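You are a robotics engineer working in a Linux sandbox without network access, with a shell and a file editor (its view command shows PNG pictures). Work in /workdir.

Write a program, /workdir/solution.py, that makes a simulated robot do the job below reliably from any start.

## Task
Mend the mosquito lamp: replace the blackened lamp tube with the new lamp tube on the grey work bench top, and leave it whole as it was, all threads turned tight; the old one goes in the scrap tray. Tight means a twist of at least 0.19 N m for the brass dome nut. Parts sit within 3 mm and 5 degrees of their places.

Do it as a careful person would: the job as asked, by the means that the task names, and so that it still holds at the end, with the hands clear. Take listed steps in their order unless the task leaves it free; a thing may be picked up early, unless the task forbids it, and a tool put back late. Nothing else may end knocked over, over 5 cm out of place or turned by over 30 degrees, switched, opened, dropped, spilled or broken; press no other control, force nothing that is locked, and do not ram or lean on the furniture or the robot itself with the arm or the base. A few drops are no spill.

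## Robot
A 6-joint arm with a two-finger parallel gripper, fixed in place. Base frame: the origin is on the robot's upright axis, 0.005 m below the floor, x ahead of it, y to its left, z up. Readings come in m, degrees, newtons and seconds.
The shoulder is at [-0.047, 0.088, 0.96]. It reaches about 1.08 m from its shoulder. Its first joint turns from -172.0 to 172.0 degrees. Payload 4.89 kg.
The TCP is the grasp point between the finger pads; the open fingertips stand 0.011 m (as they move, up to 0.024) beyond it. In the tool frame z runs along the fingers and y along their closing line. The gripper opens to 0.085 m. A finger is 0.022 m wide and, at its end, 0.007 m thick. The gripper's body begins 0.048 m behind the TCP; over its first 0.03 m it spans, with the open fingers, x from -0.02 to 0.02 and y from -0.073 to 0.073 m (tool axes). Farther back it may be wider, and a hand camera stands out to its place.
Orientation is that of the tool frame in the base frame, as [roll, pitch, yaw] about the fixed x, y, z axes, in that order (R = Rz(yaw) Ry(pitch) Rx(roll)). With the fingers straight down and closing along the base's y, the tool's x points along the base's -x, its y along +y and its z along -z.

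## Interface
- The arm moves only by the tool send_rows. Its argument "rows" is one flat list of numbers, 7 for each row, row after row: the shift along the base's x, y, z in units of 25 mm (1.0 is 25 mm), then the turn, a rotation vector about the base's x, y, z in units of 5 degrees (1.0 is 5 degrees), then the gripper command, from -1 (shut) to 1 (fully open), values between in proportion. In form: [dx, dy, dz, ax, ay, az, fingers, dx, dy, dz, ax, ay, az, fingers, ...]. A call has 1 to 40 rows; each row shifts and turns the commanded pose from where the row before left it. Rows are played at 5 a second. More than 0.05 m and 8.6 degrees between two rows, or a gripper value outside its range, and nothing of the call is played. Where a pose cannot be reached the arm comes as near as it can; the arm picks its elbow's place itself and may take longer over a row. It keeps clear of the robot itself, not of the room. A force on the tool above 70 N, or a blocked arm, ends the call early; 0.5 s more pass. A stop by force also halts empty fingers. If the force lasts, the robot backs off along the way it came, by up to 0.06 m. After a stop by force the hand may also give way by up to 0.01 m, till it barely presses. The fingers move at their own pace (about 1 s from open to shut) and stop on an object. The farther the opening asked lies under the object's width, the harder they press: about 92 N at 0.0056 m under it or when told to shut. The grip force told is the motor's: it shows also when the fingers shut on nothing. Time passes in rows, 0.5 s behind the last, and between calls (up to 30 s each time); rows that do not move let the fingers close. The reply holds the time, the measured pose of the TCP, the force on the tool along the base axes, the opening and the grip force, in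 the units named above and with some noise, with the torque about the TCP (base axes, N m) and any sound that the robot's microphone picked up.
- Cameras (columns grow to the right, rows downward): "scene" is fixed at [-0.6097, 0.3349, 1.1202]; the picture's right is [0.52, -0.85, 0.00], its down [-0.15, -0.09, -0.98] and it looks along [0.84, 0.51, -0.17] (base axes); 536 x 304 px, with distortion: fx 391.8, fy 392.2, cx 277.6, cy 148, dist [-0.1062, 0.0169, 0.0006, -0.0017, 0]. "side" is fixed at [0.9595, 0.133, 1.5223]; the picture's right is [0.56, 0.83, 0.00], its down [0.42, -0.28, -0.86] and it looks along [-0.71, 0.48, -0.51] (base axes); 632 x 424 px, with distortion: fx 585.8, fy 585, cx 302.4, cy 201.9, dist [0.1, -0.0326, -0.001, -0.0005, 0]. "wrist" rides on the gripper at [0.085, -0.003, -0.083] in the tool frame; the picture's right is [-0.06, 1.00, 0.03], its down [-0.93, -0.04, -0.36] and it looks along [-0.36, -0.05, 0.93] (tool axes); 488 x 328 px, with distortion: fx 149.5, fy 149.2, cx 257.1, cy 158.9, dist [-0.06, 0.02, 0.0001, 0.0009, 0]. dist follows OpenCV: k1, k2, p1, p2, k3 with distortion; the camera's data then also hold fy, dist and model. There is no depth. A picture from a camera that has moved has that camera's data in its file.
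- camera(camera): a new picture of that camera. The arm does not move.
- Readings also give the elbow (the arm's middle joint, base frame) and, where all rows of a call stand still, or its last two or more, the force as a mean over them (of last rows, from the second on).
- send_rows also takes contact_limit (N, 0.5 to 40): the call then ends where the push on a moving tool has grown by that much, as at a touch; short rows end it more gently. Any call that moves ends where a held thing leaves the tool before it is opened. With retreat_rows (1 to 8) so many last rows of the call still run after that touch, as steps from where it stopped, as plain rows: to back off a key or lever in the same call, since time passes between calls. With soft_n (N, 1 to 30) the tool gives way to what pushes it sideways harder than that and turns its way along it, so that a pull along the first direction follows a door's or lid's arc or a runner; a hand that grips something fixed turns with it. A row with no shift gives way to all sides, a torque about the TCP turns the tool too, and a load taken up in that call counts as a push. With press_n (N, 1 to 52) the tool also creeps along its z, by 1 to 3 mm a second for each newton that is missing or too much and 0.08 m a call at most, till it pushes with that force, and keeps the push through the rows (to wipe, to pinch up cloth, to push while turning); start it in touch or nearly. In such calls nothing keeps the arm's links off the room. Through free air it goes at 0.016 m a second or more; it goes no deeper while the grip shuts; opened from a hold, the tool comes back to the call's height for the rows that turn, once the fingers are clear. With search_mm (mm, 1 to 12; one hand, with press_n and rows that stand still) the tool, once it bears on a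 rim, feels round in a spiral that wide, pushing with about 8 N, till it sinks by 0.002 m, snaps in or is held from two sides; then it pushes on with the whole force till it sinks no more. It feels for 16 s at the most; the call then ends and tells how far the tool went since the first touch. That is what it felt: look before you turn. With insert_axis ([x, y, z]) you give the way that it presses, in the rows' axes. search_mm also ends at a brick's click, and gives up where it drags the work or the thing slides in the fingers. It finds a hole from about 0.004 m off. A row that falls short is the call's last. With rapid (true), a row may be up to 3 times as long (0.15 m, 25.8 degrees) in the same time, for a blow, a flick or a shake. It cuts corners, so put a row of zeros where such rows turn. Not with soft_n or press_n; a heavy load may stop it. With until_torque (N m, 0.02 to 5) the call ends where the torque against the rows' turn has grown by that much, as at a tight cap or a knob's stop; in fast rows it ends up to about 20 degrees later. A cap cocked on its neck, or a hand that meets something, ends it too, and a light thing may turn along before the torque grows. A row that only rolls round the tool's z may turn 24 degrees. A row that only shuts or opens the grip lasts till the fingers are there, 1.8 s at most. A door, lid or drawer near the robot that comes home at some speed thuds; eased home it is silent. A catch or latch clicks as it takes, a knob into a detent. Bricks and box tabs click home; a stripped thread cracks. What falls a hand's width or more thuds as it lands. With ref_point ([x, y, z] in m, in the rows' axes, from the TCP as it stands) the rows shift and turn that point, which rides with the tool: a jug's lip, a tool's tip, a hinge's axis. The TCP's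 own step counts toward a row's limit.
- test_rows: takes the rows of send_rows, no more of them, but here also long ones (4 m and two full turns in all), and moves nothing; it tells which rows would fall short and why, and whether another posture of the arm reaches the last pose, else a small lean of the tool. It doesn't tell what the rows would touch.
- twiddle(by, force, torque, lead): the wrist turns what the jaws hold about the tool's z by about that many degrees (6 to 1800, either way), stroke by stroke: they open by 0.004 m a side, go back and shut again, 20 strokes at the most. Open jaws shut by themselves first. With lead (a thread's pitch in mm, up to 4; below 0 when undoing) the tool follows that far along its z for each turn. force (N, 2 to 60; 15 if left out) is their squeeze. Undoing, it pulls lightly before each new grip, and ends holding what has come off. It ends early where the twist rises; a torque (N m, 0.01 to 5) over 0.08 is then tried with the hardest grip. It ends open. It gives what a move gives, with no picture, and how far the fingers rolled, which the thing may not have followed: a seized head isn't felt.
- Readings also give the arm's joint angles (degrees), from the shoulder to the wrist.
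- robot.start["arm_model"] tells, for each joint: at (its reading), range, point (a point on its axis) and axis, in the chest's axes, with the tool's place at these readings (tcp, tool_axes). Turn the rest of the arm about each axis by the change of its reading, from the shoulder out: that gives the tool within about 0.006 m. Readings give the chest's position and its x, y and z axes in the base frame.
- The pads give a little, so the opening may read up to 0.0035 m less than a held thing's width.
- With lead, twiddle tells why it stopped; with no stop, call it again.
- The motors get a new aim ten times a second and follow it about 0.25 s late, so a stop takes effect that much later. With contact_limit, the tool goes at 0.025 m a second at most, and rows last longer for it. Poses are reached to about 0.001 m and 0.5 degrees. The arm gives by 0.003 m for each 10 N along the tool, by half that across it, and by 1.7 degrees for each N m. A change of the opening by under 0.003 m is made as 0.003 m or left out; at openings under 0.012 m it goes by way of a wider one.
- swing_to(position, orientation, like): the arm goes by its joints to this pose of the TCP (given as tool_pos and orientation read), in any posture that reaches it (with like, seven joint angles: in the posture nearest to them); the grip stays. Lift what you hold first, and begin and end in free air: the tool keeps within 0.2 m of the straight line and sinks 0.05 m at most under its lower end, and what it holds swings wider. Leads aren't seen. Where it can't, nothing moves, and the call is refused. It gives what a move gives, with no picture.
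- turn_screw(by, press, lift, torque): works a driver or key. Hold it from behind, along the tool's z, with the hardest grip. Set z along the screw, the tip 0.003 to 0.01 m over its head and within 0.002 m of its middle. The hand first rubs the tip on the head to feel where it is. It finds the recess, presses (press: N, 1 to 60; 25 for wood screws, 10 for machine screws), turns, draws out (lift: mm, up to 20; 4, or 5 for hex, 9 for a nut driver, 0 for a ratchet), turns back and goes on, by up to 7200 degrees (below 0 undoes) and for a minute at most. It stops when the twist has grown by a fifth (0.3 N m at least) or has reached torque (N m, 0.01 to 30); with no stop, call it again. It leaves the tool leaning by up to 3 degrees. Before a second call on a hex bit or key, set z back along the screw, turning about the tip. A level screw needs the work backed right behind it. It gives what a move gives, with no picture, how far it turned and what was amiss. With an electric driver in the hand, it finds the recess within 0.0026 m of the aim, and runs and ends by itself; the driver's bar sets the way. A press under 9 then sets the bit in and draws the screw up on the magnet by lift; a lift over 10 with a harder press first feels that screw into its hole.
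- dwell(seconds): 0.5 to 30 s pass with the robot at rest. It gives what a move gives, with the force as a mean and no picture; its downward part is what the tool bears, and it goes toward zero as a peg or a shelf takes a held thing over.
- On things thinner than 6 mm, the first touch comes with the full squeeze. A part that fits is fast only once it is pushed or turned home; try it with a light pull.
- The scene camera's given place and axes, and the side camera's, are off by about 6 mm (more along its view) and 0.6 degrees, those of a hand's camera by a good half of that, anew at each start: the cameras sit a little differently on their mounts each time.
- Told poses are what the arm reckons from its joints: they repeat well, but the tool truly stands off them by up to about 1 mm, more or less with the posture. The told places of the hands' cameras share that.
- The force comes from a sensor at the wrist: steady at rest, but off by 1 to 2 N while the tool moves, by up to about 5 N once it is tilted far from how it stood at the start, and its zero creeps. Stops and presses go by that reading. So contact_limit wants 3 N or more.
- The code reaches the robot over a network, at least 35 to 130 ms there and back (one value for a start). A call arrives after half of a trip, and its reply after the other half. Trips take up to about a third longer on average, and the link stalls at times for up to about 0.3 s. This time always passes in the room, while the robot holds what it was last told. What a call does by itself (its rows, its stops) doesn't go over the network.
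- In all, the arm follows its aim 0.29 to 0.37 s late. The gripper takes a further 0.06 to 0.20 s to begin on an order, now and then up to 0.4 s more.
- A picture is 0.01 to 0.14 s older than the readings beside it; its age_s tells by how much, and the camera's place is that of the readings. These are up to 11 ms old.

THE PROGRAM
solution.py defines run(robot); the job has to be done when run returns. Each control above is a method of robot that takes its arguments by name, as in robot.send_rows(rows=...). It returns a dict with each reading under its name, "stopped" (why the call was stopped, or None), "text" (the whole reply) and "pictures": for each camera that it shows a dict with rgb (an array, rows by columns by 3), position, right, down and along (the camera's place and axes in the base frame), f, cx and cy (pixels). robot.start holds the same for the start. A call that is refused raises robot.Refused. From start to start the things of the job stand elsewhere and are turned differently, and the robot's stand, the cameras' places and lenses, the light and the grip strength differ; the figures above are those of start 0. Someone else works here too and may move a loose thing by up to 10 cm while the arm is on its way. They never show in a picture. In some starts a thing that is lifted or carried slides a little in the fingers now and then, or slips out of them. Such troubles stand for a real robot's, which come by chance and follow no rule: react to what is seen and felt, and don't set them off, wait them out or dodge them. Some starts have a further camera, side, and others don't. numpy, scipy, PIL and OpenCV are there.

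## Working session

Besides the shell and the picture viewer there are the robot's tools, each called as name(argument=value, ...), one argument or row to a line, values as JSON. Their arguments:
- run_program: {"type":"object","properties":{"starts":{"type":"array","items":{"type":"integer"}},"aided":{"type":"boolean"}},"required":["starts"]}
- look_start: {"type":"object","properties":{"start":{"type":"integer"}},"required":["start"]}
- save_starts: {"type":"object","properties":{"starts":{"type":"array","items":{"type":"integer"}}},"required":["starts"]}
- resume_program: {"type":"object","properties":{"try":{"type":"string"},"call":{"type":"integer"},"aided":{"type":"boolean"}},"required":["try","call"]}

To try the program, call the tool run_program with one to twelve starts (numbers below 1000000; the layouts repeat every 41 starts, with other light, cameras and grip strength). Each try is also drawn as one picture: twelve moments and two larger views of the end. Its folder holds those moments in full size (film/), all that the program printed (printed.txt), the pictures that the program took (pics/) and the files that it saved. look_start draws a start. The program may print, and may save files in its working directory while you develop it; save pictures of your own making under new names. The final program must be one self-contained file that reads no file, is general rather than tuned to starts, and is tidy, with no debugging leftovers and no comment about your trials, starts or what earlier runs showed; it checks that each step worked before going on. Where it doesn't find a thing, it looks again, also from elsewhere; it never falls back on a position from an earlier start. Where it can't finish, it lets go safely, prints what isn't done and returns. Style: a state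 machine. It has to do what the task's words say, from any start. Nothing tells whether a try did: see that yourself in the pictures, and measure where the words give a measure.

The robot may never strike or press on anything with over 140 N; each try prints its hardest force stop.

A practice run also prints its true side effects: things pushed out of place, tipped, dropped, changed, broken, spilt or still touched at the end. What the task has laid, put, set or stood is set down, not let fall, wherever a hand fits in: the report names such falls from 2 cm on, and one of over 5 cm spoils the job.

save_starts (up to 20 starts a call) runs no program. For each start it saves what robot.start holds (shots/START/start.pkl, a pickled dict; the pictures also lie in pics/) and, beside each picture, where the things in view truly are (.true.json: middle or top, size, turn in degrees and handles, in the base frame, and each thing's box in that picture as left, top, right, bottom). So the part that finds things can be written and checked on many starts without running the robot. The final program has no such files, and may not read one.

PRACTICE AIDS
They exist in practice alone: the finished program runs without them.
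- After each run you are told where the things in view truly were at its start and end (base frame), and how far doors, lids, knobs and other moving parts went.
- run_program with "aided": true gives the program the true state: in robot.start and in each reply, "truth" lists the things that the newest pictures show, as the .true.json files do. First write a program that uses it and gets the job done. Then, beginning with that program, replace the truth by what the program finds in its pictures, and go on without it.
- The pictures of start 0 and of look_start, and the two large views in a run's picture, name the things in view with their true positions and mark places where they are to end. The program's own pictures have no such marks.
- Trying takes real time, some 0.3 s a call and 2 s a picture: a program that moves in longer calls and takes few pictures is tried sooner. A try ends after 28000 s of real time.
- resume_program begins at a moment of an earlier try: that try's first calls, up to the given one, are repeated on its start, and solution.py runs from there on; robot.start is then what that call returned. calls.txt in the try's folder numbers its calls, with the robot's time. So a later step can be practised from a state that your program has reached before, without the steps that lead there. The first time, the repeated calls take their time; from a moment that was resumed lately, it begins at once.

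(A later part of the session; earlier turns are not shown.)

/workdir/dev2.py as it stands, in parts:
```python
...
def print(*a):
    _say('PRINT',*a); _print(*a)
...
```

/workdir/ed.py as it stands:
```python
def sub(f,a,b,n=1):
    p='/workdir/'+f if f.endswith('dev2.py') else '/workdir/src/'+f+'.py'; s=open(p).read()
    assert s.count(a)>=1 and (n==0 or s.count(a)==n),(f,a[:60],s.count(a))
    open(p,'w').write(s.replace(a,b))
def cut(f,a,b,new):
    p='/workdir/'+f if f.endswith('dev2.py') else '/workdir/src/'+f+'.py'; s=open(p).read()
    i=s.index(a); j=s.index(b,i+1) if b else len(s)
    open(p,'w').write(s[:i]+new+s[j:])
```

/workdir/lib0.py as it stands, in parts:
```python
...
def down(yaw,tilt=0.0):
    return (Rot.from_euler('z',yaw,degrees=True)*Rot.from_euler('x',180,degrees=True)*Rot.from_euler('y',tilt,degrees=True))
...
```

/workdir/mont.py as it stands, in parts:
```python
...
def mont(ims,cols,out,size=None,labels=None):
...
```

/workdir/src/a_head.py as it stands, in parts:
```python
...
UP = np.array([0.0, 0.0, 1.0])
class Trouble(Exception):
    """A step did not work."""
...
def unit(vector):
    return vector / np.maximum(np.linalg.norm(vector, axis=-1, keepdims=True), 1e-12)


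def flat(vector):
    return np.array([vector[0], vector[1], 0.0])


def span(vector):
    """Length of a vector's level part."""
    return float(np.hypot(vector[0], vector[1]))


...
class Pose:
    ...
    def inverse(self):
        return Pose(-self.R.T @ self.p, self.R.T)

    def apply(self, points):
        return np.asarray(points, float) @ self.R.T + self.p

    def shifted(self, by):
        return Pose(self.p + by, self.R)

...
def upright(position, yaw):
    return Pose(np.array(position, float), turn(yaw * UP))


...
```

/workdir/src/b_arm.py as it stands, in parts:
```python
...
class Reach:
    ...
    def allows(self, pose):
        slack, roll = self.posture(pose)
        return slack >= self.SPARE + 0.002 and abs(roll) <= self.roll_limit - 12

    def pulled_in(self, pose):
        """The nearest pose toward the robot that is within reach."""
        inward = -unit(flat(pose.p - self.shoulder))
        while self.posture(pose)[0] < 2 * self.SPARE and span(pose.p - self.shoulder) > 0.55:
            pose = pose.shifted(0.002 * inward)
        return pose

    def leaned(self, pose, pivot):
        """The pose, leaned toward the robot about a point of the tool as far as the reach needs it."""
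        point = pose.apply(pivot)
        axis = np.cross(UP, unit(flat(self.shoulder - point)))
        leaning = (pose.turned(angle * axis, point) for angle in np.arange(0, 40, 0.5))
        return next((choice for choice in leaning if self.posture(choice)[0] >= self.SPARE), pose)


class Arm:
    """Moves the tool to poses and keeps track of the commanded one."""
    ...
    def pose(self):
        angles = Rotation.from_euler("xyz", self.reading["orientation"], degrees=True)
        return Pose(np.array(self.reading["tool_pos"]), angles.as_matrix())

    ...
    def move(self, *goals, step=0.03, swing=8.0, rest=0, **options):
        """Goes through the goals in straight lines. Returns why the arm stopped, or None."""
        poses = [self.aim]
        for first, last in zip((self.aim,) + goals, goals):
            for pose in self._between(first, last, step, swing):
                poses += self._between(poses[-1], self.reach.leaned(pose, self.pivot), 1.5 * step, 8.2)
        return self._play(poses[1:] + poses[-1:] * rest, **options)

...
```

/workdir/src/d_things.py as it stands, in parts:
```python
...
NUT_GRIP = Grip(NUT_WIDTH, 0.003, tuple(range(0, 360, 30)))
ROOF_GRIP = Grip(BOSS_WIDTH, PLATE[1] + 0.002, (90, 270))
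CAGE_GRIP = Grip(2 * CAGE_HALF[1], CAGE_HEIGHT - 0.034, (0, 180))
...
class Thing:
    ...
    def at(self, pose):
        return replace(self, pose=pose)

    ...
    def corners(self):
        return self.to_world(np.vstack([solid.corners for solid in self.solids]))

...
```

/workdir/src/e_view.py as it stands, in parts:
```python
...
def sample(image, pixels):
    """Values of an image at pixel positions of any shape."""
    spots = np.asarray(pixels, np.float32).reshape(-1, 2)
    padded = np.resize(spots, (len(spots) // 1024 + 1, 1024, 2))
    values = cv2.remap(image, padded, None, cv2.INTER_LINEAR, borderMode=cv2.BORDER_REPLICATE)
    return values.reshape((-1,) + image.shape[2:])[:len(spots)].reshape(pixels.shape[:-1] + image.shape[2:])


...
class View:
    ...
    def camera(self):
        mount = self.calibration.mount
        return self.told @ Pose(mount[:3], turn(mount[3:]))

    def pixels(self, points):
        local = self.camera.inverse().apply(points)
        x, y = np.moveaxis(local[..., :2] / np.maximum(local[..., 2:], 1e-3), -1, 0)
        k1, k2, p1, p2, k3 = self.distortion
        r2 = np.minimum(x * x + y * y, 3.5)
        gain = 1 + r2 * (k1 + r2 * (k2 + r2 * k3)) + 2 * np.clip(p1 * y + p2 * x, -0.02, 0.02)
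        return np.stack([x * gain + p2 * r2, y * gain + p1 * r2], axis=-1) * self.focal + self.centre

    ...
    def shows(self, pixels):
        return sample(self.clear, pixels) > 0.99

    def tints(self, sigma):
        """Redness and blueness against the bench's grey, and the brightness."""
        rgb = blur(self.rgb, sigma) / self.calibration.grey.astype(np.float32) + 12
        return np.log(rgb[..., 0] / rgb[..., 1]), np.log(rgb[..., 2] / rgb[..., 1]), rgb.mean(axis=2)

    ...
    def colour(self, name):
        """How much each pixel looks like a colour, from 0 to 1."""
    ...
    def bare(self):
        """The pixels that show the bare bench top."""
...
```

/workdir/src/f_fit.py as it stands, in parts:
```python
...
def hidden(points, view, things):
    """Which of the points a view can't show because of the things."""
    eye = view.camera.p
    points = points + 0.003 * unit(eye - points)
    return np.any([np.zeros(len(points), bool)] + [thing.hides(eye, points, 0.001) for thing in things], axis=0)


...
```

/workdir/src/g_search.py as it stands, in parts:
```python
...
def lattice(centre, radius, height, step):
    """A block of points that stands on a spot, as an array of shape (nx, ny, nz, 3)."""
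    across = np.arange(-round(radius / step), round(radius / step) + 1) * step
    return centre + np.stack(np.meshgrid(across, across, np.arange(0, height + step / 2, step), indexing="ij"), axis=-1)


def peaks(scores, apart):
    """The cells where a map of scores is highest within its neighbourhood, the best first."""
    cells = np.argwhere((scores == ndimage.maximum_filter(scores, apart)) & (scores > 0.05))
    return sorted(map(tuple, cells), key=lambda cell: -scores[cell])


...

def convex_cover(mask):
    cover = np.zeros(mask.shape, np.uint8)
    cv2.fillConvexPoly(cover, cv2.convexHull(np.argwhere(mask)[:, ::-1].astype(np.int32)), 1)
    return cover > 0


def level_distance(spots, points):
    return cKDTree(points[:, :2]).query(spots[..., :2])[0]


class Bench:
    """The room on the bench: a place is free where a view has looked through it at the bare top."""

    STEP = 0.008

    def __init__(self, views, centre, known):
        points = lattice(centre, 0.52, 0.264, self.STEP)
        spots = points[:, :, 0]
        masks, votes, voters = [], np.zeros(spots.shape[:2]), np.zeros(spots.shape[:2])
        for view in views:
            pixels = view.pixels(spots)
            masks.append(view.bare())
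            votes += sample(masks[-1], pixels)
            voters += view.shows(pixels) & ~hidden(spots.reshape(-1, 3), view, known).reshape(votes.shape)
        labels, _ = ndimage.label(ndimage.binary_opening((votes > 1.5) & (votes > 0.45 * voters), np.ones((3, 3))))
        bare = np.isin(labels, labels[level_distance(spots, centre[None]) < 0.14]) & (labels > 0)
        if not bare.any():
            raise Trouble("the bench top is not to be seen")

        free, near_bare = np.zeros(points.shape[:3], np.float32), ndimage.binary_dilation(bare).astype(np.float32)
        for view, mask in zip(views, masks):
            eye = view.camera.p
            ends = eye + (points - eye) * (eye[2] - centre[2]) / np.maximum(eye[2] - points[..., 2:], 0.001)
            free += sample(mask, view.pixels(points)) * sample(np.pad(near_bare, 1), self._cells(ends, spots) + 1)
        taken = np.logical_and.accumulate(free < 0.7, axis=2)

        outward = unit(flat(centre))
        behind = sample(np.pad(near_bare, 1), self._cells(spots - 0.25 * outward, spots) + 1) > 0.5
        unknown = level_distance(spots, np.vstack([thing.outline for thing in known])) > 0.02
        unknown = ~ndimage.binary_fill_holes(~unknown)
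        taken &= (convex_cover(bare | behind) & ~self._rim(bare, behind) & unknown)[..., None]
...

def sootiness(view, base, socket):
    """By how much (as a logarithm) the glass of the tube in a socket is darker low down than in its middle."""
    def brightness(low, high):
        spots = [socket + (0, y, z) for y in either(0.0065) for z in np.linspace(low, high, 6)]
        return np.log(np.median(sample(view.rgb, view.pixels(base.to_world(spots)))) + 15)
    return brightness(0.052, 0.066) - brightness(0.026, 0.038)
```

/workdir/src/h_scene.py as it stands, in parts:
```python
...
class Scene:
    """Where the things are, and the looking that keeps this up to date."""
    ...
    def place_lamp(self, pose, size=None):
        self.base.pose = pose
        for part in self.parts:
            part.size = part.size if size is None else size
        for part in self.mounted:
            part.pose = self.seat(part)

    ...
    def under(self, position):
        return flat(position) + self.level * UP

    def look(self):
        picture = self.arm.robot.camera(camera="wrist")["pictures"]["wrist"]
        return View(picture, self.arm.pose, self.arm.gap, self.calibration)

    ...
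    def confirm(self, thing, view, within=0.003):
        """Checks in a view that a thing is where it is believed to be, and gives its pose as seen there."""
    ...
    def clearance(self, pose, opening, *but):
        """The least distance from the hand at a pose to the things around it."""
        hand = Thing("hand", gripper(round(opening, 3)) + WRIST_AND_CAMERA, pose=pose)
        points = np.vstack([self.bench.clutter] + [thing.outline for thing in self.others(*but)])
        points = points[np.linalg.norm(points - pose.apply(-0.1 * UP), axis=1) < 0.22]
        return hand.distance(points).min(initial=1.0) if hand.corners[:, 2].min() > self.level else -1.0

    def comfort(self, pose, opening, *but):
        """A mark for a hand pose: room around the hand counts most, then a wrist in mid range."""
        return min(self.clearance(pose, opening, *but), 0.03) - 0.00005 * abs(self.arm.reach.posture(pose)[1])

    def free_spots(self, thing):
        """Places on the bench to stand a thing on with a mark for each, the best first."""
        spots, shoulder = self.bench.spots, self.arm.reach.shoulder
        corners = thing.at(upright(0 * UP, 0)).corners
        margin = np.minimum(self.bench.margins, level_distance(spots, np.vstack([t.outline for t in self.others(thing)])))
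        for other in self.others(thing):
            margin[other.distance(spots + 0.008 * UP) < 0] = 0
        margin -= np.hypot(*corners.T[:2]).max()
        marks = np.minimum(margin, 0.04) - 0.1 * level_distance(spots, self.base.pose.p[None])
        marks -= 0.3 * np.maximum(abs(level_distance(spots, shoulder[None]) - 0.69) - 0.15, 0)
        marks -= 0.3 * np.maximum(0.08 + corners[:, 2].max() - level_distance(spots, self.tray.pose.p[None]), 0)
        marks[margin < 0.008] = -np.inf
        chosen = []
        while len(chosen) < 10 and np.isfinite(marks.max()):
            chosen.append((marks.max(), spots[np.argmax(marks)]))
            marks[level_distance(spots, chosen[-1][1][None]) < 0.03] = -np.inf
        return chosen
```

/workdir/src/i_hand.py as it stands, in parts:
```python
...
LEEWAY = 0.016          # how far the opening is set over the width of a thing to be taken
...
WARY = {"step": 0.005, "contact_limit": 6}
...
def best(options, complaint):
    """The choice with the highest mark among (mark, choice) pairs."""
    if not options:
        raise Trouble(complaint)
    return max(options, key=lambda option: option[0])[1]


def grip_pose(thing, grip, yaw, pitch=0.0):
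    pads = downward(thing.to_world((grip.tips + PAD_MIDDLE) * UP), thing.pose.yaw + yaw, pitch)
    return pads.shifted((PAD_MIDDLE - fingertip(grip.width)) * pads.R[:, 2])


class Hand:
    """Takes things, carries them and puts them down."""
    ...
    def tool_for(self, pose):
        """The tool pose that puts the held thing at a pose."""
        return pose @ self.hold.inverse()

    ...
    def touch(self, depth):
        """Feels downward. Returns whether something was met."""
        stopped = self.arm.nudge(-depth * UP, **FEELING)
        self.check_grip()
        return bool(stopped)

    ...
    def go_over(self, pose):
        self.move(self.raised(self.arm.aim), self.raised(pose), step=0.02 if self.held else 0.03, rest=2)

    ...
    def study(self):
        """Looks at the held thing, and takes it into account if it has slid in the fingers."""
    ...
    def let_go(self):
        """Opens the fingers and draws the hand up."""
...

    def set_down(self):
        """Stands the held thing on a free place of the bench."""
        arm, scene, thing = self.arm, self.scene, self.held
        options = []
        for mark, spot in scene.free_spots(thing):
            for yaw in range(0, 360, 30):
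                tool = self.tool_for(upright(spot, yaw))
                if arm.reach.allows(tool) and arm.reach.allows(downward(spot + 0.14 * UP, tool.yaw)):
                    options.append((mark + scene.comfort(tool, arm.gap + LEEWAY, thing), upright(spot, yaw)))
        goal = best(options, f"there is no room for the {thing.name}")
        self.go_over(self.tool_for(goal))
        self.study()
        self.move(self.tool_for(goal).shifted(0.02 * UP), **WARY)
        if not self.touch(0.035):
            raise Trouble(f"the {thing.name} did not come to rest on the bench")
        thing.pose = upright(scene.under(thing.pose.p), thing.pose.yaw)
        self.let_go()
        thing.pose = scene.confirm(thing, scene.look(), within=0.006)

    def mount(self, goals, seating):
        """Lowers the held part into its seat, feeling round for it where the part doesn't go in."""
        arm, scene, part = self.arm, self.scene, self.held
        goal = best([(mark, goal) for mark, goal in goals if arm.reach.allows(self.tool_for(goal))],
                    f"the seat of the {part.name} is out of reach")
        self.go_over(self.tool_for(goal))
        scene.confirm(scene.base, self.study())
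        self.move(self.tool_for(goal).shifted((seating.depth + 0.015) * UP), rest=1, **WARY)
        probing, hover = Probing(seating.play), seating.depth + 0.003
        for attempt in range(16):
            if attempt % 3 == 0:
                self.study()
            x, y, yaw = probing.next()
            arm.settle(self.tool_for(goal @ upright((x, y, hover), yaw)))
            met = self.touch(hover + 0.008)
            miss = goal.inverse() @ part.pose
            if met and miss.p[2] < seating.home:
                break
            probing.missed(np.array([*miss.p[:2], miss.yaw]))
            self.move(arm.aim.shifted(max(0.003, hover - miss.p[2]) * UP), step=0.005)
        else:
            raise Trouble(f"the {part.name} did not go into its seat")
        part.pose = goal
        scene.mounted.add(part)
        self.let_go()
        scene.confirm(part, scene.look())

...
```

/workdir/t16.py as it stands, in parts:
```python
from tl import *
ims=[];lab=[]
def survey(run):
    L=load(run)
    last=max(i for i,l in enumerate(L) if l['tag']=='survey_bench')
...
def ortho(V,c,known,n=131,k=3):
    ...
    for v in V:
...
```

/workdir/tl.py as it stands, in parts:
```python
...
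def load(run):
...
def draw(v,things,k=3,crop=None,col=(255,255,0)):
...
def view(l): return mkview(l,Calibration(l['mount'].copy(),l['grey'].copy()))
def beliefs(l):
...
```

```bash
cd /workdir && cut -c1-220 runs/013_start9/dev.txt | sed -n '/STATE fit_cage/,$p' | head -14; grep -h SLID runs/01[2-5]_*/dev.txt | cut -c1-200 | sed 's/pic.*ERR\(.*SLID\)/\1/' 
```

```text
 501.9 #215 STATE fit_cage
 510.4 #219   recognise cage pic 40 2 0.71/0.87@0 0.45/0.49@23 0.43/0.48@18 0.43/0.57@20 ERR[0.2 -0.5 -1.1] yaw -0.0 tilt 0.0/0
 518.1 #222   confirm cage pic 41 0.71/0.89@0 d [-0.1 0.1] 0.2 ERR[0.1 -0.4 -1.1] yaw 0.2 tilt 0.0/0
 528.3 #226   close cage gap-w 0.0 16.9 [ 0.16  0.72 -0.21] j6 -4
 533.3 #229       stop stopped in row 6: the held thing left the tool; the commanded pose is  [0.5, 0.6, -0.1] z 0.2338 ['heard: thud']
 535.2 #229 PRINT fit_cage: the cage slipped out
 535.2 #229 STATE recover
 535.2 #230       stop  [0.7, 0.3, 0.1] z 0.2338 ['heard: thud']
 547.7 #236   recognise cage pic 43 2 0.40/0.19@0 0.34/0.44@17 0.31/0.25@18 0.31/0.40@27 NONE
 565.4 #248   recognise cage pic 49 6 0.41/0.69@0 0.37/0.45@23 0.36/0.52@25 0.34/0.63@15 NONE
 587.6 #260   recognise cage pic 55 6 0.35/0.51@0 0.34/0.54@13 0.32/0.69@17 0.31/0.55@21 NONE
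 587.6 #260 PRINT fit_cage: the cage is not to be found
 587.6 #260 STATE recover
 606.9 #267   recognise lamp base pic 57 2 0.80/0.18@0 0.42/0.33@27 0.39/0.36@25 0.37/0.30@30 ERR[0.9 -0.8 -1.0] yaw -0.4 tilt 0.0/0
 237.0 #121   study dome nut [0.2 0.4 1.1] yaw 0.0 tilt 0.1/0 SLID [2.5 -0.0 -3.8] [0.0 0.4 -0.0] -> ERR[-1.0 -1.7 4.9] yaw 0.0 tilt 0.5/0
 489.9 #221   study cage [-0.1 -0.1 0.6] yaw -0.4 tilt 0.3/0 SLID [-0.8 0.3 2.1] [-0.0 -0.5 -0.1] -> ERR[0.1 0.2 -1.4] yaw -0.3 tilt 0.7/0
 539.2 #245   study roof [-0.2 -0.9 0.6] yaw -0.1 tilt 0.1/0 SLID [-0.9 0.1 1.2] [-0.4 -0.2 1.5] -> ERR[-0.6 -0.1 -0.6] yaw -1.6 tilt 0.6/0
 593.0 #271   study dome nut [0.1 2.1 0.4] yaw 0.0 tilt 0.2/0 SLID [3.6 -0.1 -2.9] [0.0 0.3 -0.0] -> ERR[-0.4 -1.5 3.3] yaw 0.0 tilt 0.4/0
 595.5 #273   study dome nut [-0.2 -1.2 3.2] yaw 0.0 tilt 0.1/0 SLID [2.5 -0.0 -2.8] [0.0 0.3 0.0] -> ERR[-0.6 -3.6 6.0] yaw 0.0 tilt 0.3/0
 239.9 #123   study dome nut [0.1 -0.2 0.4] yaw 0.0 tilt 0.1/0 SLID [-3.1 0.1 6.2] [-0.0 -1.0 0.0] -> ERR[0.9 2.6 -5.8] yaw 0.0 tilt 0.9/0
 321.7 #153   study cage [0.7 0.1 -0.1] yaw 0.0 tilt 0.3/0 SLID [-0.9 -0.1 1.5] [0.3 -0.6 0.1] -> ERR[0.6 0.5 -1.7] yaw -0.1 tilt 0.5/0
 558.7 #258   study roof [0.0 -1.2 0.9] yaw 0.1 tilt 0.1/0 SLID [-1.3 0.3 1.1] [0.0 0.2 -0.5] -> ERR[0.2 0.2 -0.1] yaw 0.6 tilt 0.3/0
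 614.8 #285   study dome nut [-0.5 -1.2 0.7] yaw 0.0 tilt 0.2/0 SLID [2.5 0.3 -3.6] [-0.1 0.3 -0.0] -> ERR[-2.4 -2.6 4.3] yaw 0.0 tilt 0.1/0
 616.9 #287   study dome nut [-2.7 -2.0 4.2] yaw 0.0 tilt 0.1/0 SLID [1.8 0.2 -1.9] [-0.0 0.1 -0.0] -> ERR[-4.1 -3.1 6.1] yaw 0.0 tilt 0.2/0
 768.0 #394   study dome nut [1.5 0.9 0.8] yaw 0.0 tilt 0.2/0 SLID [0.4 0.0 4.8] [-0.0 0.2 0.0] -> ERR[1.3 0.6 -4.0] yaw 0.0 tilt 0.3/0
 274.2 #143   study dome nut [0.7 0.3 0.7] yaw 0.0 tilt 0.2/0 SLID [3.3 -0.0 -4.4] [0.0 0.3 0.0] -> ERR[-0.3 -2.8 5.1] yaw 0.0 tilt 0.4/0
 524.2 #240   study cage [1.1 0.4 1.1] yaw -0.1 tilt 0.1/0 SLID [-0.5 0.2 1.9] [0.1 -0.3 -0.0] -> ERR[1.4 0.6 -0.8] yaw -0.1 tilt 0.2/0
 582.0 #266   study roof [0.4 0.2 0.7] yaw -0.3 tilt 0.2/0 SLID [-1.5 0.3 1.0] [-0.2 -0.2 -0.6] -> ERR[0.7 1.7 -0.3] yaw 0.2 tilt 0.5/0
 634.6 #289   study dome nut [0.9 1.2 0.4] yaw 0.0 tilt 0.1/0 SLID [3.0 0.0 -4.7] [-0.0 0.4 -0.0] -> ERR[-1.3 -0.7 5.0] yaw 0.0 tilt 0.4/0
 636.8 #291   study dome nut [-1.4 -0.9 4.7] yaw 0.0 tilt 0.2/1 SLID [2.0 0.1 -1.6] [-0.0 -0.0 -0.0] -> ERR[-3.0 -2.1 6.3] yaw 0.0 tilt 0.2/1
 846.0 #427   study dome nut [1.5 1.2 0.8] yaw 0.0 tilt 0.0/0 SLID [-3.4 0.1 8.7] [-0.1 -1.5 -0.0] -> ERR[4.0 3.2 -8.0] yaw 0.0 tilt 1.5/0
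 331.7 #162   study dome nut [-0.2 -0.2 -0.4] yaw 0.0 tilt 0.4/0 SLID [3.0 -0.0 -5.2] [0.0 0.8 0.0] -> ERR[-2.0 -2.4 4.7] yaw 0.0 tilt 1.2/0
 337.0 #166   study dome nut [-0.8 -3.0 5.0] yaw 0.0 tilt 0.1/2 SLID [1.5 0.2 -1.8] [-0.0 0.3 -0.0] -> ERR[-1.1 -4.4 6.8] yaw 0.0 tilt 0.2/2
 455.2 #207   study new tube [0.6 1.1 -7.1] yaw -0.0 tilt 0.3/0 SLID [-3.6 1.2 -0.9] [-0.8 -2.3 -0.9] -> ERR[0.9 2.8 -6.0] yaw 1.0 tilt 2.4/0
 857.5 #442   study roof [-0.8 -0.6 0.0] yaw -1.4 tilt 0.0/0 SLID [-2.1 0.0 1.4] [-0.1 0.4 -1.5] -> ERR[0.4 1.2 -1.4] yaw 0.1 tilt 0.4/0
 304.2 #148   study cage [0.8 0.1 3.9] yaw 0.1 tilt 0.4/0 SLID [-0.6 0.1 5.6] [0.1 0.1 -0.1] -> ERR[1.4 0.6 -1.7] yaw 0.1 tilt 0.5/0
 829.5 #426   study new tube [-0.8 -0.6 -0.6] yaw -10.9 tilt 0.4/0 SLID [-1.7 0.0 2.6] [0.1 0.5 -6.2] -> ERR[-1.0 1.6 -3.3] yaw -4.7 tilt 0.7/0
1083.7 #577   study cage [-0.7 -0.4 21.4] yaw 0.2 tilt 0.6/1 SLID [-0.1 0.3 21.6] [-0.2 1.0 -0.3] -> ERR[-0.6 0.8 -0.3] yaw 0.5 tilt 1.0/1
 265.8 #127   study dome nut [0.4 0.2 -0.4] yaw 0.0 tilt 0.3/0 SLID [0.3 -0.1 1.7] [0.0 0.2 -0.0] -> ERR[0.4 -0.1 -2.1] yaw 0.0 tilt 0.5/0
 351.7 #157   study cage [0.7 -0.4 10.3] yaw 0.1 tilt 0.3/1 SLID [-1.0 -0.5 12.9] [0.4 -0.4 0.1] -> ERR[1.3 0.0 -2.6] yaw -0.0 tilt 0.8/1
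 224.8 #107   study dome nut [0.6 -0.6 -1.0] yaw 0.0 tilt 0.0/0 SLID [0.0 0.0 0.0] [0.0 -0.0 0.0] -> ERR[0.6 -0.6 -1.0] yaw 0.0 tilt 0.0/0
 265.2 #123   study roof [-0.8 -0.3 0.1] yaw -0.1 tilt 0.2/0 SLID [-0.0 0.0 0.0] [0.0 -0.0 -0.0] -> ERR[-0.8 -0.3 0.1] yaw -0.1 tilt 0.2/0
 295.7 #140   study dome nut [0.4 0.2 -1.1] yaw 0.0 tilt 0.2/0 SLID [0.0 0.0 0.0] [-0.0 0.0 0.0] -> ERR[0.4 0.2 -1.1] yaw 0.0 tilt 0.2/0
 338.6 #156   study roof [0.4 0.0 0.1] yaw -0.2 tilt 0.2/0 SLID [0.0 0.0 0.0] [0.0 0.0 0.0] -> ERR[0.4 0.0 0.1] yaw -0.2 tilt 0.2/0
 386.6 #172   study cage [-0.2 -0.2 -0.7] yaw 0.0 tilt 0.1/0 SLID [0.0 0.0 0.0] [-0.0 -0.0 0.0] -> ERR[-0.2 -0.2 -0.7] yaw 0.0 tilt 0.1/0
 444.8 #195   study blackened tube [-0.4 0.2 0.5] yaw 0.2 tilt 25.1/25 SLID [-0.0 0.0 0.0] [0.0 -0.0 -0.0] -> ERR[-0.4 0.2 0.5] yaw 0.2 tilt 25.1/25
 504.8 #216   study new tube [0.4 0.1 -0.4] yaw 1.4 tilt 0.2/0 SLID [0.0 0.0 0.0] [0.0 0.0 0.9] -> ERR[0.4 0.1 -0.4] yaw 0.5 tilt 0.2/0
 512.5 #218   study new tube [-0.1 -0.6 0.1] yaw 0.5 tilt 0.2/0 SLID [0.0 0.0 0.0] [0.0 0.0 0.4] -> ERR[-0.1 -0.6 0.1] yaw 0.1 tilt 0.2/0
 567.2 #242   study cage [0.1 0.3 -0.5] yaw -0.2 tilt 0.1/0 SLID [0.0 0.0 0.0] [0.0 -0.0 -0.0] -> ERR[0.1 0.3 -0.5] yaw -0.2 tilt 0.1/0
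 574.9 #244   study cage [0.6 0.3 -0.9] yaw -0.2 tilt 0.1/0 SLID [0.0 0.0 0.0] [-0.0 -0.0 -0.0] -> ERR[0.6 0.3 -0.9] yaw -0.2 tilt 0.1/0
 627.9 #268   study roof [-0.4 -0.5 -0.8] yaw 0.4 tilt 0.3/0 SLID [-0.0 0.0 0.0] [-0.0 0.0 -0.0] -> ERR[-0.4 -0.5 -0.8] yaw 0.4 tilt 0.3/0
 630.8 #270   study roof [-0.2 -0.2 -0.2] yaw 0.4 tilt 0.3/0 SLID [-0.0 0.0 0.0] [0.0 -0.0 0.0] -> ERR[-0.2 -0.2 -0.2] yaw 0.4 tilt 0.3/0
 722.6 #309   study dome nut [-0.4 -0.4 -0.1] yaw 0.0 tilt 0.0/0 SLID [0.0 -0.0 0.0] [0.0 -0.0 0.0] -> ERR[-0.4 -0.4 -0.1] yaw 0.0 tilt 0.0/0
 725.2 #311   study dome nut [-0.3 -0.1 -0.6] yaw 0.0 tilt 0.0/0 SLID [0.0 -0.0 0.0] [-0.0 -0.0 0.0] -> ERR[-0.3 -0.1 -0.6] yaw 0.0 tilt 0.0/0
 248.8 #121   study dome nut [-0.5 -0.2 -1.1] yaw 0.0 tilt 0.2/0 SLID [-0.0 0.0 0.0] [0.0 -0.0 0.0] -> ERR[-0.5 -0.2 -1.1] yaw 0.0 tilt 0.2/0
 289.1 #137   study roof [0.2 -0.3 0.8] yaw 0.5 tilt 0.3/0 SLID [0.0 0.0 0.0] [-0.0 -0.0 -0.0] -> ERR[0.2 -0.3 0.8] yaw 0.5 tilt 0.3/0
 275.3 #135   study dome nut [-0.4 -0.3 0.3] yaw 0.0 tilt 0.0/0 SLID [0.0 0.0 0.0] [-0.0 0.0 0.0] -> ERR[-0.4 -0.3 0.3] yaw 0.0 tilt 0.0/0
 320.2 #154   study roof [0.1 0.9 1.0] yaw 0.2 tilt 0.2/0 SLID [0.0 0.0 0.0] [0.0 -0.0 0.0] -> ERR[0.1 0.9 1.0] yaw 0.2 tilt 0.2/0
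 458.0 #206   study cage [-0.1 0.3 6.0] yaw 0.1 tilt 0.1/1 SLID [-1.4 0.0 7.3] [0.1 0.5 -0.0] -> ERR[-0.2 2.2 -1.4] yaw 0.1 tilt 0.5/1
 519.5 #232   study blackened tube [-1.5 0.4 -1.0] yaw -0.1 tilt 25.1/25 SLID [0.0 -0.0 0.0] [-0.0 0.0 0.1] -> ERR[-1.5 0.4 -1.0] yaw -0.2 tilt 25.1/25
 578.1 #253   study new tube [-1.1 0.0 0.6] yaw -0.0 tilt 6.1/6 SLID [0.0 0.0 0.0] [-0.0 0.0 -0.5] -> ERR[-1.1 0.0 0.6] yaw 0.5 tilt 6.1/6
 585.6 #255   study new tube [-1.5 0.4 -0.7] yaw 1.1 tilt 0.3/0 SLID [0.0 0.0 0.0] [0.0 -0.0 1.2] -> ERR[-1.5 0.4 -0.7] yaw -0.1 tilt 0.3/0
 637.5 #278   study cage [-0.2 0.2 -0.2] yaw 0.2 tilt 5.7/6 SLID [0.0 -0.0 0.0] [0.0 -0.0 -0.0] -> ERR[-0.2 0.2 -0.2] yaw 0.2 tilt 5.7/6
 645.0 #280   study cage [-0.3 1.1 -0.1] yaw 0.2 tilt 0.4/0 SLID [0.0 0.0 0.0] [0.0 -0.0 -0.0] -> ERR[-0.3 1.1 -0.1] yaw 0.2 tilt 0.4/0
 702.0 #309   study roof [-0.3 1.0 0.6] yaw 0.2 tilt 2.5/3 SLID [0.0 0.0 0.0] [-0.0 0.0 -0.0] -> ERR[-0.3 1.0 0.6] yaw 0.2 tilt 2.5/3
 704.8 #311   study roof [-0.2 1.5 0.4] yaw 0.2 tilt 1.2/1 SLID [0.0 0.0 -0.0] [-0.0 0.0 -0.0] -> ERR[-0.2 1.5 0.4] yaw 0.2 tilt 1.2/1
 763.4 #338   study dome nut [0.3 0.8 -0.1] yaw 0.0 tilt 2.2/2 SLID [0.0 -0.0 0.0] [0.0 -0.0 0.0] -> ERR[0.3 0.8 -0.1] yaw 0.0 tilt 2.2/2
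 766.0 #340   study dome nut [-0.0 0.3 -0.3] yaw 0.0 tilt 1.0/1 SLID [0.0 0.0 -0.0] [0.0 -0.0 0.0] -> ERR[-0.0 0.3 -0.3] yaw 0.0 tilt 1.0/1
 789.7 #359   study dome nut [-0.0 0.7 -0.3] yaw 0.0 tilt 0.4/0 SLID [-0.0 0.0 -0.0] [0.0 -0.0 0.0] -> ERR[-0.0 0.7 -0.3] yaw 0.0 tilt 0.4/0
 244.5 #119   study dome nut [0.1 0.2 -1.4] yaw 0.0 tilt 0.2/0 SLID [0.0 0.0 0.0] [0.0 0.0 0.0] -> ERR[0.1 0.2 -1.4] yaw 0.0 tilt 0.2/0
 286.7 #136   study roof [-1.0 -0.0 1.6] yaw -0.1 tilt 0.3/0 SLID [-0.0 0.0 0.0] [-0.0 0.0 0.0] -> ERR[-1.0 -0.0 1.6] yaw -0.1 tilt 0.3/0
 318.1 #155   study dome nut [0.9 -0.5 -0.6] yaw 0.0 tilt 0.3/0 SLID [-0.0 0.0 0.0] [0.0 0.0 -0.0] -> ERR[0.9 -0.5 -0.6] yaw 0.0 tilt 0.3/0
 359.3 #171   study roof [-0.0 0.1 0.3] yaw -0.1 tilt 0.3/0 SLID [0.0 -0.0 0.0] [0.0 0.0 -0.0] -> ERR[-0.0 0.1 0.3] yaw -0.1 tilt 0.3/0
 313.4 #149   study dome nut [-0.7 0.3 0.0] yaw 0.0 tilt 0.1/0 SLID [0.0 0.0 0.0] [-0.0 0.0 -0.0] -> ERR[-0.7 0.3 0.0] yaw 0.0 tilt 0.1/0
 354.8 #165   study roof [-0.3 0.5 0.3] yaw -0.0 tilt 0.2/0 SLID [0.0 -0.0 0.0] [0.0 0.0 0.0] -> ERR[-0.3 0.5 0.3] yaw -0.0 tilt 0.2/0
 230.1 #104   study dome nut [0.2 -0.0 -1.4] yaw 0.0 tilt 0.1/0 SLID [0.0 -0.0 0.0] [0.0 0.0 -0.0] -> ERR[0.2 -0.0 -1.4] yaw 0.0 tilt 0.1/0
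 274.1 #123   study roof [0.8 -0.1 -0.1] yaw -0.0 tilt 0.4/0 SLID [0.0 0.0 0.0] [-0.0 0.0 0.0] -> ERR[0.8 -0.1 -0.1] yaw -0.0 tilt 0.4/0
 310.5 #144   study dome nut [0.1 0.6 -1.8] yaw 0.0 tilt 0.0/0 SLID [0.0 0.0 0.0] [-0.0 0.0 -0.0] -> ERR[0.1 0.6 -1.8] yaw 0.0 tilt 0.0/0
 352.8 #160   study roof [0.9 0.1 -1.6] yaw 0.2 tilt 0.2/0 SLID [0.0 0.0 0.0] [-0.0 0.0 -0.0] -> ERR[0.9 0.1 -1.6] yaw 0.2 tilt 0.2/0
 387.7 #174   study blackened tube [0.2 0.5 1.2] yaw -10.4 tilt 24.9/25 SLID [0.0 0.0 0.0] [0.0 0.0 -8.2] -> ERR[0.2 0.5 1.2] yaw -1.4 tilt 24.9/25
 453.0 #201   study blackened tube [0.4 0.9 0.7] yaw -9.2 tilt 25.4/25 SLID [0.0 -0.0 0.0] [-0.0 -0.0 -5.4] -> ERR[0.4 0.9 0.7] yaw -3.2 tilt 25.4/25
 651.2 #283   study cage [-0.3 0.9 6.2] yaw 0.0 tilt 0.4/0 SLID [-0.8 -0.3 7.4] [0.3 -0.3 0.0] -> ERR[-0.6 1.3 -1.3] yaw 0.0 tilt 0.2/0
 604.6 #284   study cage [0.6 -0.1 4.7] yaw -0.4 tilt 0.2/0 SLID [-0.5 0.0 8.0] [0.2 0.1 -0.0] -> ERR[1.3 -0.1 -3.3] yaw -0.4 tilt 0.0/0
```

```bash
cd /workdir && python - <<'E'
from ed import *
cut('g_search','def convex_cover(mask):','def sootiness','''def convex_cover(mask):
    cover = np.zeros(mask.shape, np.uint8)
    cv2.fillConvexPoly(cover, cv2.convexHull(np.argwhere(mask)[:, ::-1].astype(np.int32)), 1)
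    return cover > 0


class Bench:
    """A map of the bench: where its top is bare, and how high the clutter on it may reach."""

    STEP = 0.008

    def __init__(self, views, centre, known):
        points = lattice(centre, 0.52, 0.264, self.STEP)
        self.spots = points[:, :, 0]
        masks = [view.bare() for view in views]
        votes = sum(sample(mask, view.pixels(self.spots)) for view, mask in zip(views, masks))
        voters = sum(self._shown(view, known) for view in views)
        labels, _ = ndimage.label(ndimage.binary_opening((votes > 1.5) & (votes > 0.45 * voters), np.ones((3, 3))))
        self.bare = np.isin(labels, labels[self.distance(centre) < 0.14]) & (labels > 0)
        if not self.bare.any():
            raise Trouble("the bench top is not to be seen")
        self.top = convex_cover(self.bare)

        free = sum(self._seen_through(points, view, mask) for view, mask in zip(views, masks))
        behind = self._near_bare(self.spots - 0.25 * unit(flat(centre))) > 0.5
        suspect = ndimage.binary_erosion(convex_cover(self.bare | behind), iterations=3)
        suspect &= ~ndimage.binary_dilation(self.covered(known), iterations=2)
        taken = np.logical_and.accumulate(free < 0.7, axis=2) & suspect[..., None]
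        self.clutter = points[taken & ~ndimage.binary_erosion(taken)]

    def _cells(self, points):
        return (points - self.spots[0, 0])[..., 1::-1] / self.STEP

    def _shown(self, view, things):
        unseen = hidden(self.spots.reshape(-1, 3), view, things).reshape(self.spots.shape[:2])
        return view.shows(view.pixels(self.spots)) & ~unseen

    def _near_bare(self, points):
        return sample(np.pad(ndimage.binary_dilation(self.bare), 1).astype(np.float32), self._cells(points) + 1)

    def _seen_through(self, points, view, mask):
        """Which of the points a view has looked through at the bare top."""
        eye = view.camera.p
        ends = eye + (points - eye) * (eye[2] - self.spots[0, 0, 2]) / np.maximum(eye[2] - points[..., 2:], 0.001)
        return sample(mask, view.pixels(points)) * self._near_bare(ends)

    def distance(self, point):
        return np.linalg.norm((self.spots - point)[..., :2], axis=2)

    def depth(self, mask):
        """How far each spot lies within an area."""
        return (ndimage.distance_transform_edt(np.pad(mask, 1))[1:-1, 1:-1] - 0.5).astype(np.float32) * self.STEP

    def covered(self, things):
        cover = np.zeros(self.spots.shape[:2], np.uint8)
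        for thing in things:
            cv2.fillConvexPoly(cover, cv2.convexHull(self._cells(thing.corners).round().astype(np.int32)), 1)
        return cover > 0

    def margins(self, thing, yaw, others):
        """How much bare top there would be all round a thing that stood on each spot."""
        half = np.ptp(thing.at(upright(0 * UP, 0)).corners, axis=0) / 2
        plan = upright(0 * UP, yaw).apply([half * (x, y, 0) for x in np.linspace(-1, 1, 11) for y in np.linspace(-1, 1, 6)])
        room = self.depth(self.bare & ~self.covered(others))
        return sample(room, self._cells(self.spots[:, :, None] + plan)).min(axis=2)

    def still_bare(self, thing, view, hiding):
        """Checks in a new view that nothing has come to stand in a thing's place, and notes it if something has."""
        place = self.covered([thing])
        taken = place & ndimage.binary_erosion(self._shown(view, hiding), iterations=2)
        taken &= sample(view.bare(), view.pixels(self.spots)) < 0.5
        if taken.sum() > 10:
            self.bare &= ~taken
        return taken.sum() <= 10


''')
E
sed -n '/def still_bare/,$p' src/g_search.py | tail -n 14
cat > t17.py <<'E'
from t16 import *
import re,os
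ims=[];lab=[]
for d in sorted(glob.glob('runs/01[345]_*')):
    run=os.path.basename(d)
    try: L,V,B=survey(run)
    except Exception as e: continue
    c=B['lamp base'].pose.p; b=Bench(V,c,list(B.values())); out=[]
    for i,l in enumerate(L[:-1]):
        if l['held'] and l['tag'] in('remove_nut','remove_roof','remove_cage') and not L[i+1]['held']:
            v=view(l); now=beliefs(l); th=beliefs(L[i+1])[l['held']]
            place=b.covered([th]); sh=place&ndimage.binary_erosion(b._shown(v,list(now.values())),iterations=2)
            tk=sh&(sample(v.bare(),v.pixels(b.spots))<0.5)
            out.append('%d/%d/%d'%(tk.sum(),sh.sum(),place.sum()))
            if tk.sum()>5: ims.append(draw(v,[th],3,(th.middle,130,110))); lab.append(run)
    print(run,*out)
if ims: mont(ims[:12],4,'v/a.png',labels=lab[:12])
E
python t17.py
```

```text
        place = self.covered([thing])
        taken = place & ndimage.binary_erosion(self._shown(view, hiding), iterations=2)
        taken &= sample(view.bare(), view.pixels(self.spots)) < 0.5
        if taken.sum() > 10:
            self.bare &= ~taken
        return taken.sum() <= 10


def sootiness(view, base, socket):
    """By how much (as a logarithm) the glass of the tube in a socket is darker low down than in its middle."""
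    def brightness(low, high):
        spots = [socket + (0, y, z) for y in either(0.0065) for z in np.linspace(low, high, 6)]
        return np.log(np.median(sample(view.rgb, view.pixels(base.to_world(spots)))) + 15)
    return brightness(0.052, 0.066) - brightness(0.026, 0.038)
013_start0 0/19/19 35/130/130 0/31/83
013_start11 0/21/21 22/135/135 0/20/88
013_start12 0/18/18 18/117/117 0/21/77
013_start13 0/19/19 0/131/131 2/25/96
013_start18 0/18/18 33/113/113 0/14/77
013_start2 0/21/21 15/130/130 0/18/77
013_start6 0/20/20 38/128/128 0/14/84
013_start7 0/18/18 49/135/135 0/14/77
013_start8 0/19/19 8/129/129 0/24/83
013_start9 0/19/19 11/117/117 0/30/75
014_start1 0/20/20 14/121/121
014_start12 0/17/17 22/117/117 0/21/77
014_start14 0/21/21 33/128/128
014_start15 0/17/17 42/105/105 0/21/77
014_start16 0/21/21 29/120/120
014_start19 0/19/19 20/127/130
014_start2 0/19/19 21/130/130
014_start3 0/21/21 14/130/130
014_start9 0/19/19 9/121/121
015_start1 0/18/18 14/124/124 1/24/75
015_start10 0/17/17 2/101/101 0/28/77
015_start13 0/21/21 0/127/127 0/26/96
015_start14 0/20/20 46/128/128 0/24/91
015_start16 0/19/19 18/132/132 0/21/77
015_start17 0/19/19
015_start19 0/20/20 17/127/130 0/16/91
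015_start3 0/21/21 12/131/131 0/26/91
015_start5 0/21/21 13/127/127 0/30/91
015_start9 0/17/17 8/121/121 0/30/75
```

View /workdir/v/a.png

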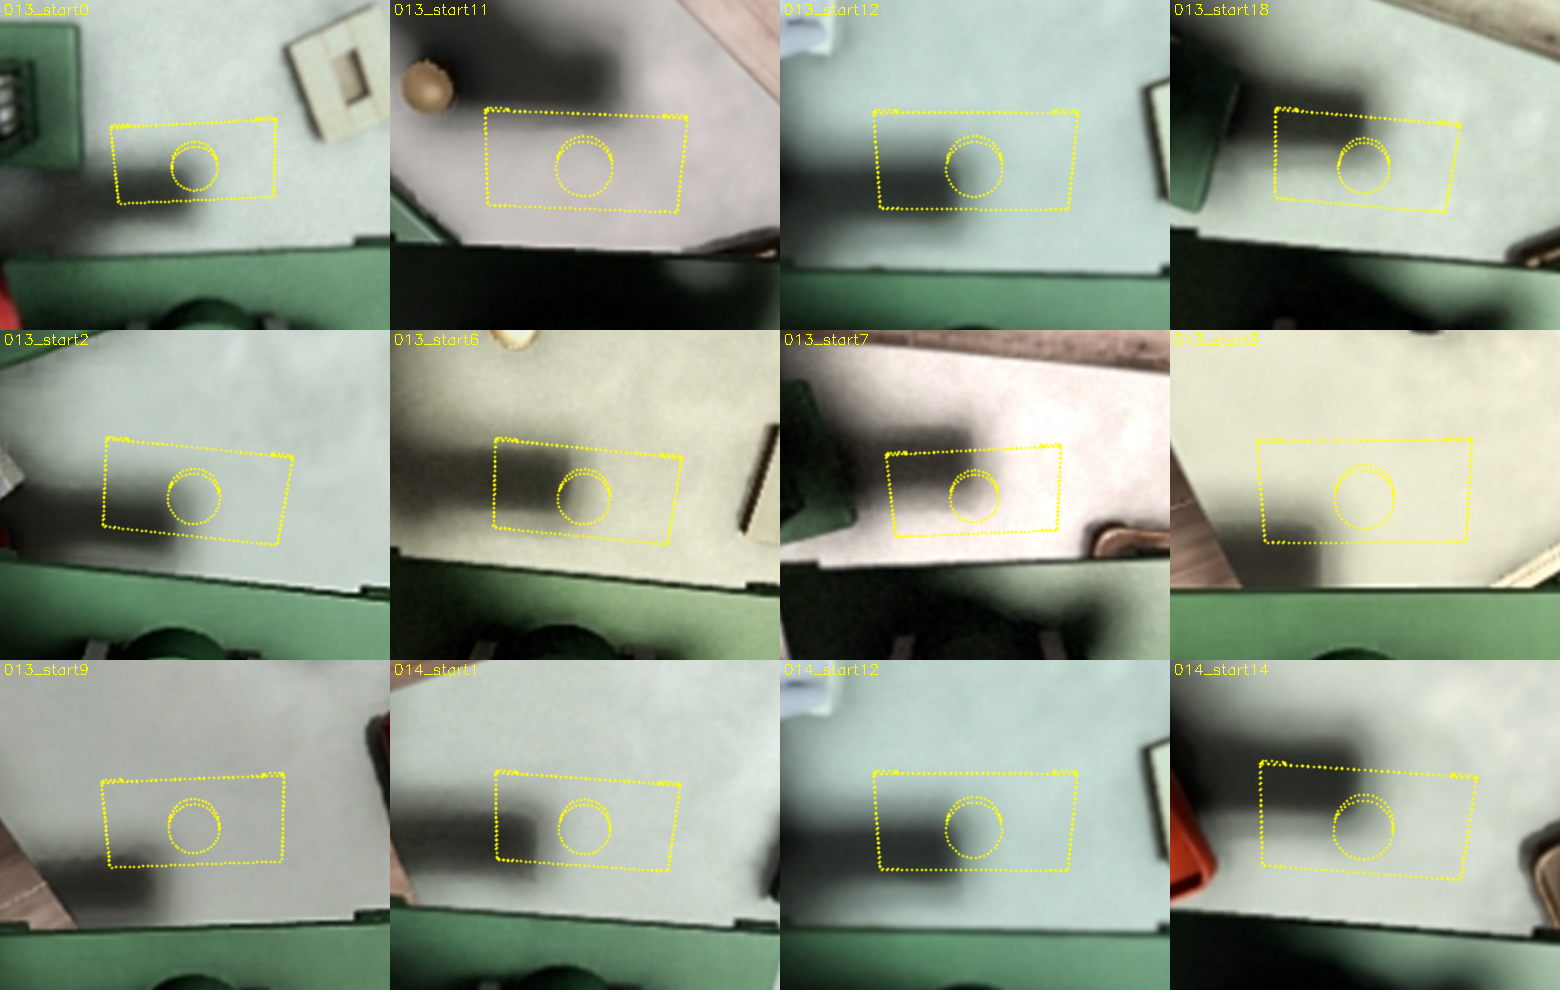

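```bash
cd /workdir && sed -i 's/tk=sh&(sample(v.bare(),v.pixels(b.spots))<0.5)/dd=sample(np.hypot(*v.tints(1.2)[:2]),v.pixels(b.spots)); tk=sh\&(dd>0.09); out.append("%.3f"%np.sort(dd[sh])[-4])/' t17.py && python t17.py
```

```text
013_start0 0.008 0/19/19 0.079 3/130/130 0.006 0/31/83
013_start11 0.006 0/21/21 0.044 0/135/135 0.004 0/20/88
013_start12 0.005 0/18/18 0.056 0/117/117 0.014 0/21/77
013_start13 0.010 0/19/19 0.050 0/131/131 0.017 0/25/96
013_start18 0.010 0/18/18 0.092 7/113/113 0.007 0/14/77
013_start2 0.007 0/21/21 0.100 8/130/130 0.010 0/18/77
013_start6 0.008 0/20/20 0.114 12/128/128 0.005 0/14/84
013_start7 0.006 0/18/18 0.082 0/135/135 0.008 0/14/77
013_start8 0.008 0/19/19 0.050 0/129/129 0.015 0/24/83
013_start9 0.012 0/19/19 0.050 0/117/117 0.007 0/30/75
014_start1 0.005 0/20/20 0.072 0/121/121
014_start12 0.006 0/17/17 0.055 0/117/117 0.014 0/21/77
014_start14 0.007 0/21/21 0.063 0/128/128
014_start15 0.007 0/17/17 0.092 8/105/105 0.011 0/21/77
014_start16 0.009 0/21/21 0.129 13/120/120
014_start19 0.005 0/19/19 0.080 1/127/130
014_start2 0.006 0/19/19 0.101 9/130/130
014_start3 0.007 0/21/21 0.053 0/130/130
014_start9 0.008 0/19/19 0.068 0/121/121
015_start1 0.005 0/18/18 0.079 0/124/124 0.015 0/24/75
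015_start10 0.008 0/17/17 0.068 0/101/101 0.016 0/28/77
015_start13 0.008 0/21/21 0.052 0/127/127 0.018 0/26/96
015_start14 0.007 0/20/20 0.091 4/128/128 0.009 0/24/91
015_start16 0.008 0/19/19 0.120 8/132/132 0.010 0/21/77
015_start17 0.009 0/19/19
015_start19 0.005 0/20/20 0.076 0/127/130 0.005 0/16/91
015_start3 0.005 0/21/21 0.051 0/131/131 0.009 0/26/91
015_start5 0.010 0/21/21 0.095 6/127/127 0.025 0/30/91
015_start9 0.009 0/17/17 0.053 0/121/121 0.007 0/30/75
```

```bash
cd /workdir && python - <<'E'
from ed import *
cut('g_search','    def still_bare(self','def sootiness','''    def rule_out(self, thing):
        self.bare &= ~self.covered([thing])

    def looks_taken(self, thing, view, hiding):
        """Whether a new view shows something coloured in a thing's place. Green is left out: it tinges the shadows."""
        place = self.covered([thing]) & ndimage.binary_erosion(self._shown(view, hiding), iterations=2)
        tint = np.hypot(*view.tints(1.2)[:2]) * (1 - view.colour("green"))
        return np.sum(sample(tint, view.pixels(self.spots))[place] > 0.06) > 3


''')
cut('b_arm','    def pulled_in(self','    def leaned','''    def radius(self, z):
        """How far from the shoulder the tool reaches with ease at a height, its fingers down."""
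        return self.ahead + np.sqrt((self.length - 2 * self.SPARE) ** 2 - (z + self.hand - self.shoulder[2]) ** 2)

    def pulled_in(self, pose):
        """The nearest pose toward the robot that is within reach."""
        offset = flat(pose.p - self.shoulder)
        return pose.shifted(min(0.0, np.hypot(self.radius(pose.p[2]), self.aside) - span(offset)) * unit(offset))

''')
sub('b_arm','''        return self.ahead + np.sqrt((self.length - 2 * self.SPARE) ** 2 - (z + self.hand - self.shoulder[2]) ** 2)
''','''        level = np.sqrt((self.length - 2 * self.SPARE) ** 2 - (z + self.hand - self.shoulder[2]) ** 2)
        return float(np.hypot(level + self.ahead, self.aside))
''')
sub('b_arm','np.hypot(self.radius(pose.p[2]), self.aside) - span(offset)','self.radius(pose.p[2]) - span(offset)')
s=open('src/h_scene.py').read()
s=s[:s.index('    def free_spots')]+'''    def free_places(self, thing, others):
        """Marked poses for standing a thing on the bench, the best first.

        A good one has room all round, is near the lamp, and is away from the bench's edge and from the tray."""
        bench, reach = self.bench, self.arm.reach
        spare = reach.radius(self.level + 0.14) - bench.distance(reach.shoulder)
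        crowding = np.maximum(0.08 + np.ptp(thing.corners[:, 2]) - bench.distance(self.tray.pose.p), 0)
        appeal = (0.2 * np.minimum(bench.depth(bench.top), 0.11) + 0.3 * np.minimum(spare, 0.04)
                  - 0.06 * bench.distance(self.base.pose.p) - 0.2 * crowding)
        places = []
        for yaw in range(0, 180, 15):
            margin = bench.margins(thing, yaw, others)
            marks = (appeal + np.minimum(margin, 0.03) + 0.2) * (margin > 0.004) * (spare > 0)
            places += [(marks[cell], upright(bench.spots[cell], yaw)) for cell in peaks(marks, 7)[:3]]
        return sorted(places, key=lambda place: -place[0])

    def prospects(self, newcomer, *but):
        """A mark for the room that a newcomer on the bench leaves for the big parts that are still to come off."""
        total, others = 0.0, self.others(*but) + [newcomer]
        for part in (self.roof, self.cage):
            if part in self.mounted and self.new_tube not in self.mounted:
                for mark, pose in self.free_places(part, others)[:1]:
                    total, others = total + mark, others + [part.at(pose)]
        return total
'''
open('src/h_scene.py','w').write(s)
cut('i_hand','    def set_down(self','    def mount(','''    def parking_place(self):
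        arm, scene, thing = self.arm, self.scene, self.held
        options = []
        for mark, pose in scene.free_places(thing, scene.others(thing)):
            mark += scene.prospects(thing.at(pose), thing)
            for goal in (pose, pose @ upright(0 * UP, 180)):
                if arm.reach.allows(self.tool_for(goal)):
                    options.append((mark + scene.comfort(self.tool_for(goal), arm.gap + LEEWAY, thing), goal))
        return best(options, f"there is no room for the {thing.name}")

    def set_down(self):
        """Stands the held thing on a free place of the bench."""
        scene, thing, goal = self.scene, self.held, self.parking_place()
        self.go_over(self.tool_for(goal))
        if scene.bench.looks_taken(thing.at(goal), self.study(), scene.others()):
            scene.bench.rule_out(thing.at(goal))
            raise Trouble(f"something stands where the {thing.name} was to go")
        self.move(self.tool_for(goal).shifted(0.02 * UP), **WARY)
        met = self.touch(0.035)
        if thing.pose.p[2] > scene.level + 0.004:
            self.study()
        if not met or thing.pose.p[2] > scene.level + 0.007:
            scene.bench.rule_out(thing)
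            raise Trouble(f"the {thing.name} did not come to rest on the bench")
        thing.pose = upright(scene.under(thing.pose.p), thing.pose.yaw)
        self.let_go()
        thing.pose = scene.confirm(thing, scene.look(), within=0.007)

''')
E
cat > t18.py <<'E'
from t16 import *
import os,types,warnings; warnings.simplefilter('ignore')
ims=[];lab=[]
for run in sys.argv[1:]:
    L,V,B=survey(run); c=B['lamp base'].pose.p
    st=pickle.load(open(f'/workdir/shots/{int(run.split("start")[1])%41}/start.pkl','rb'))
    arm=Arm(types.SimpleNamespace(start=st)); S=Scene(arm); H=Hand(arm,S)
    S.level=c[2]; S.place_lamp(B['lamp base'].pose,B['lamp base'].size)
    for t in (S.tray,S.new_tube): t.pose=B[t.name].pose; t.size=B[t.name].size
    S.bench=Bench(V,c,S.others()); im=ortho(V,c,None,k=4).copy(); out=[]
    for t,g in ((S.nut,NUT_GRIP),(S.roof,ROOF_GRIP),(S.cage,CAGE_GRIP)):
        t0=time.time(); S.mounted.discard(t); H.held=t; H.hold=grip_pose(t,g,g.yaws[0]).inverse()@t.pose; arm.reading=dict(st,finger_gap=g.width)
        try: t.pose=H.parking_place()
        except Trouble as e: print(e); break
        out.append('%.1fs cl %.0f'%(time.time()-t0,1e3*S.clearance(H.tool_for(t.pose),g.width+LEEWAY,t)))
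        P=((t.corners-c)[:,:2]/0.002+262); P[:,0]=524-P[:,0]
        cv2.polylines(im,[cv2.convexHull(P.astype(np.int32))],True,(255,0,255),1)
    print(run,*out)
    ims.append(im[60:430,70:460]); lab.append(run)
mont(ims,4,'v/a.png',labels=lab)
E
python t18.py 015_start17 015_start1 015_start3 015_start14 015_start13 014_start15 015_start19 015_start9 013_start11 013_start7 013_start8 015_start5
```

```text
Still running in the background as job /tmp/bash_jobs.1000/0251bda0cfa5 (pid 4774).
```

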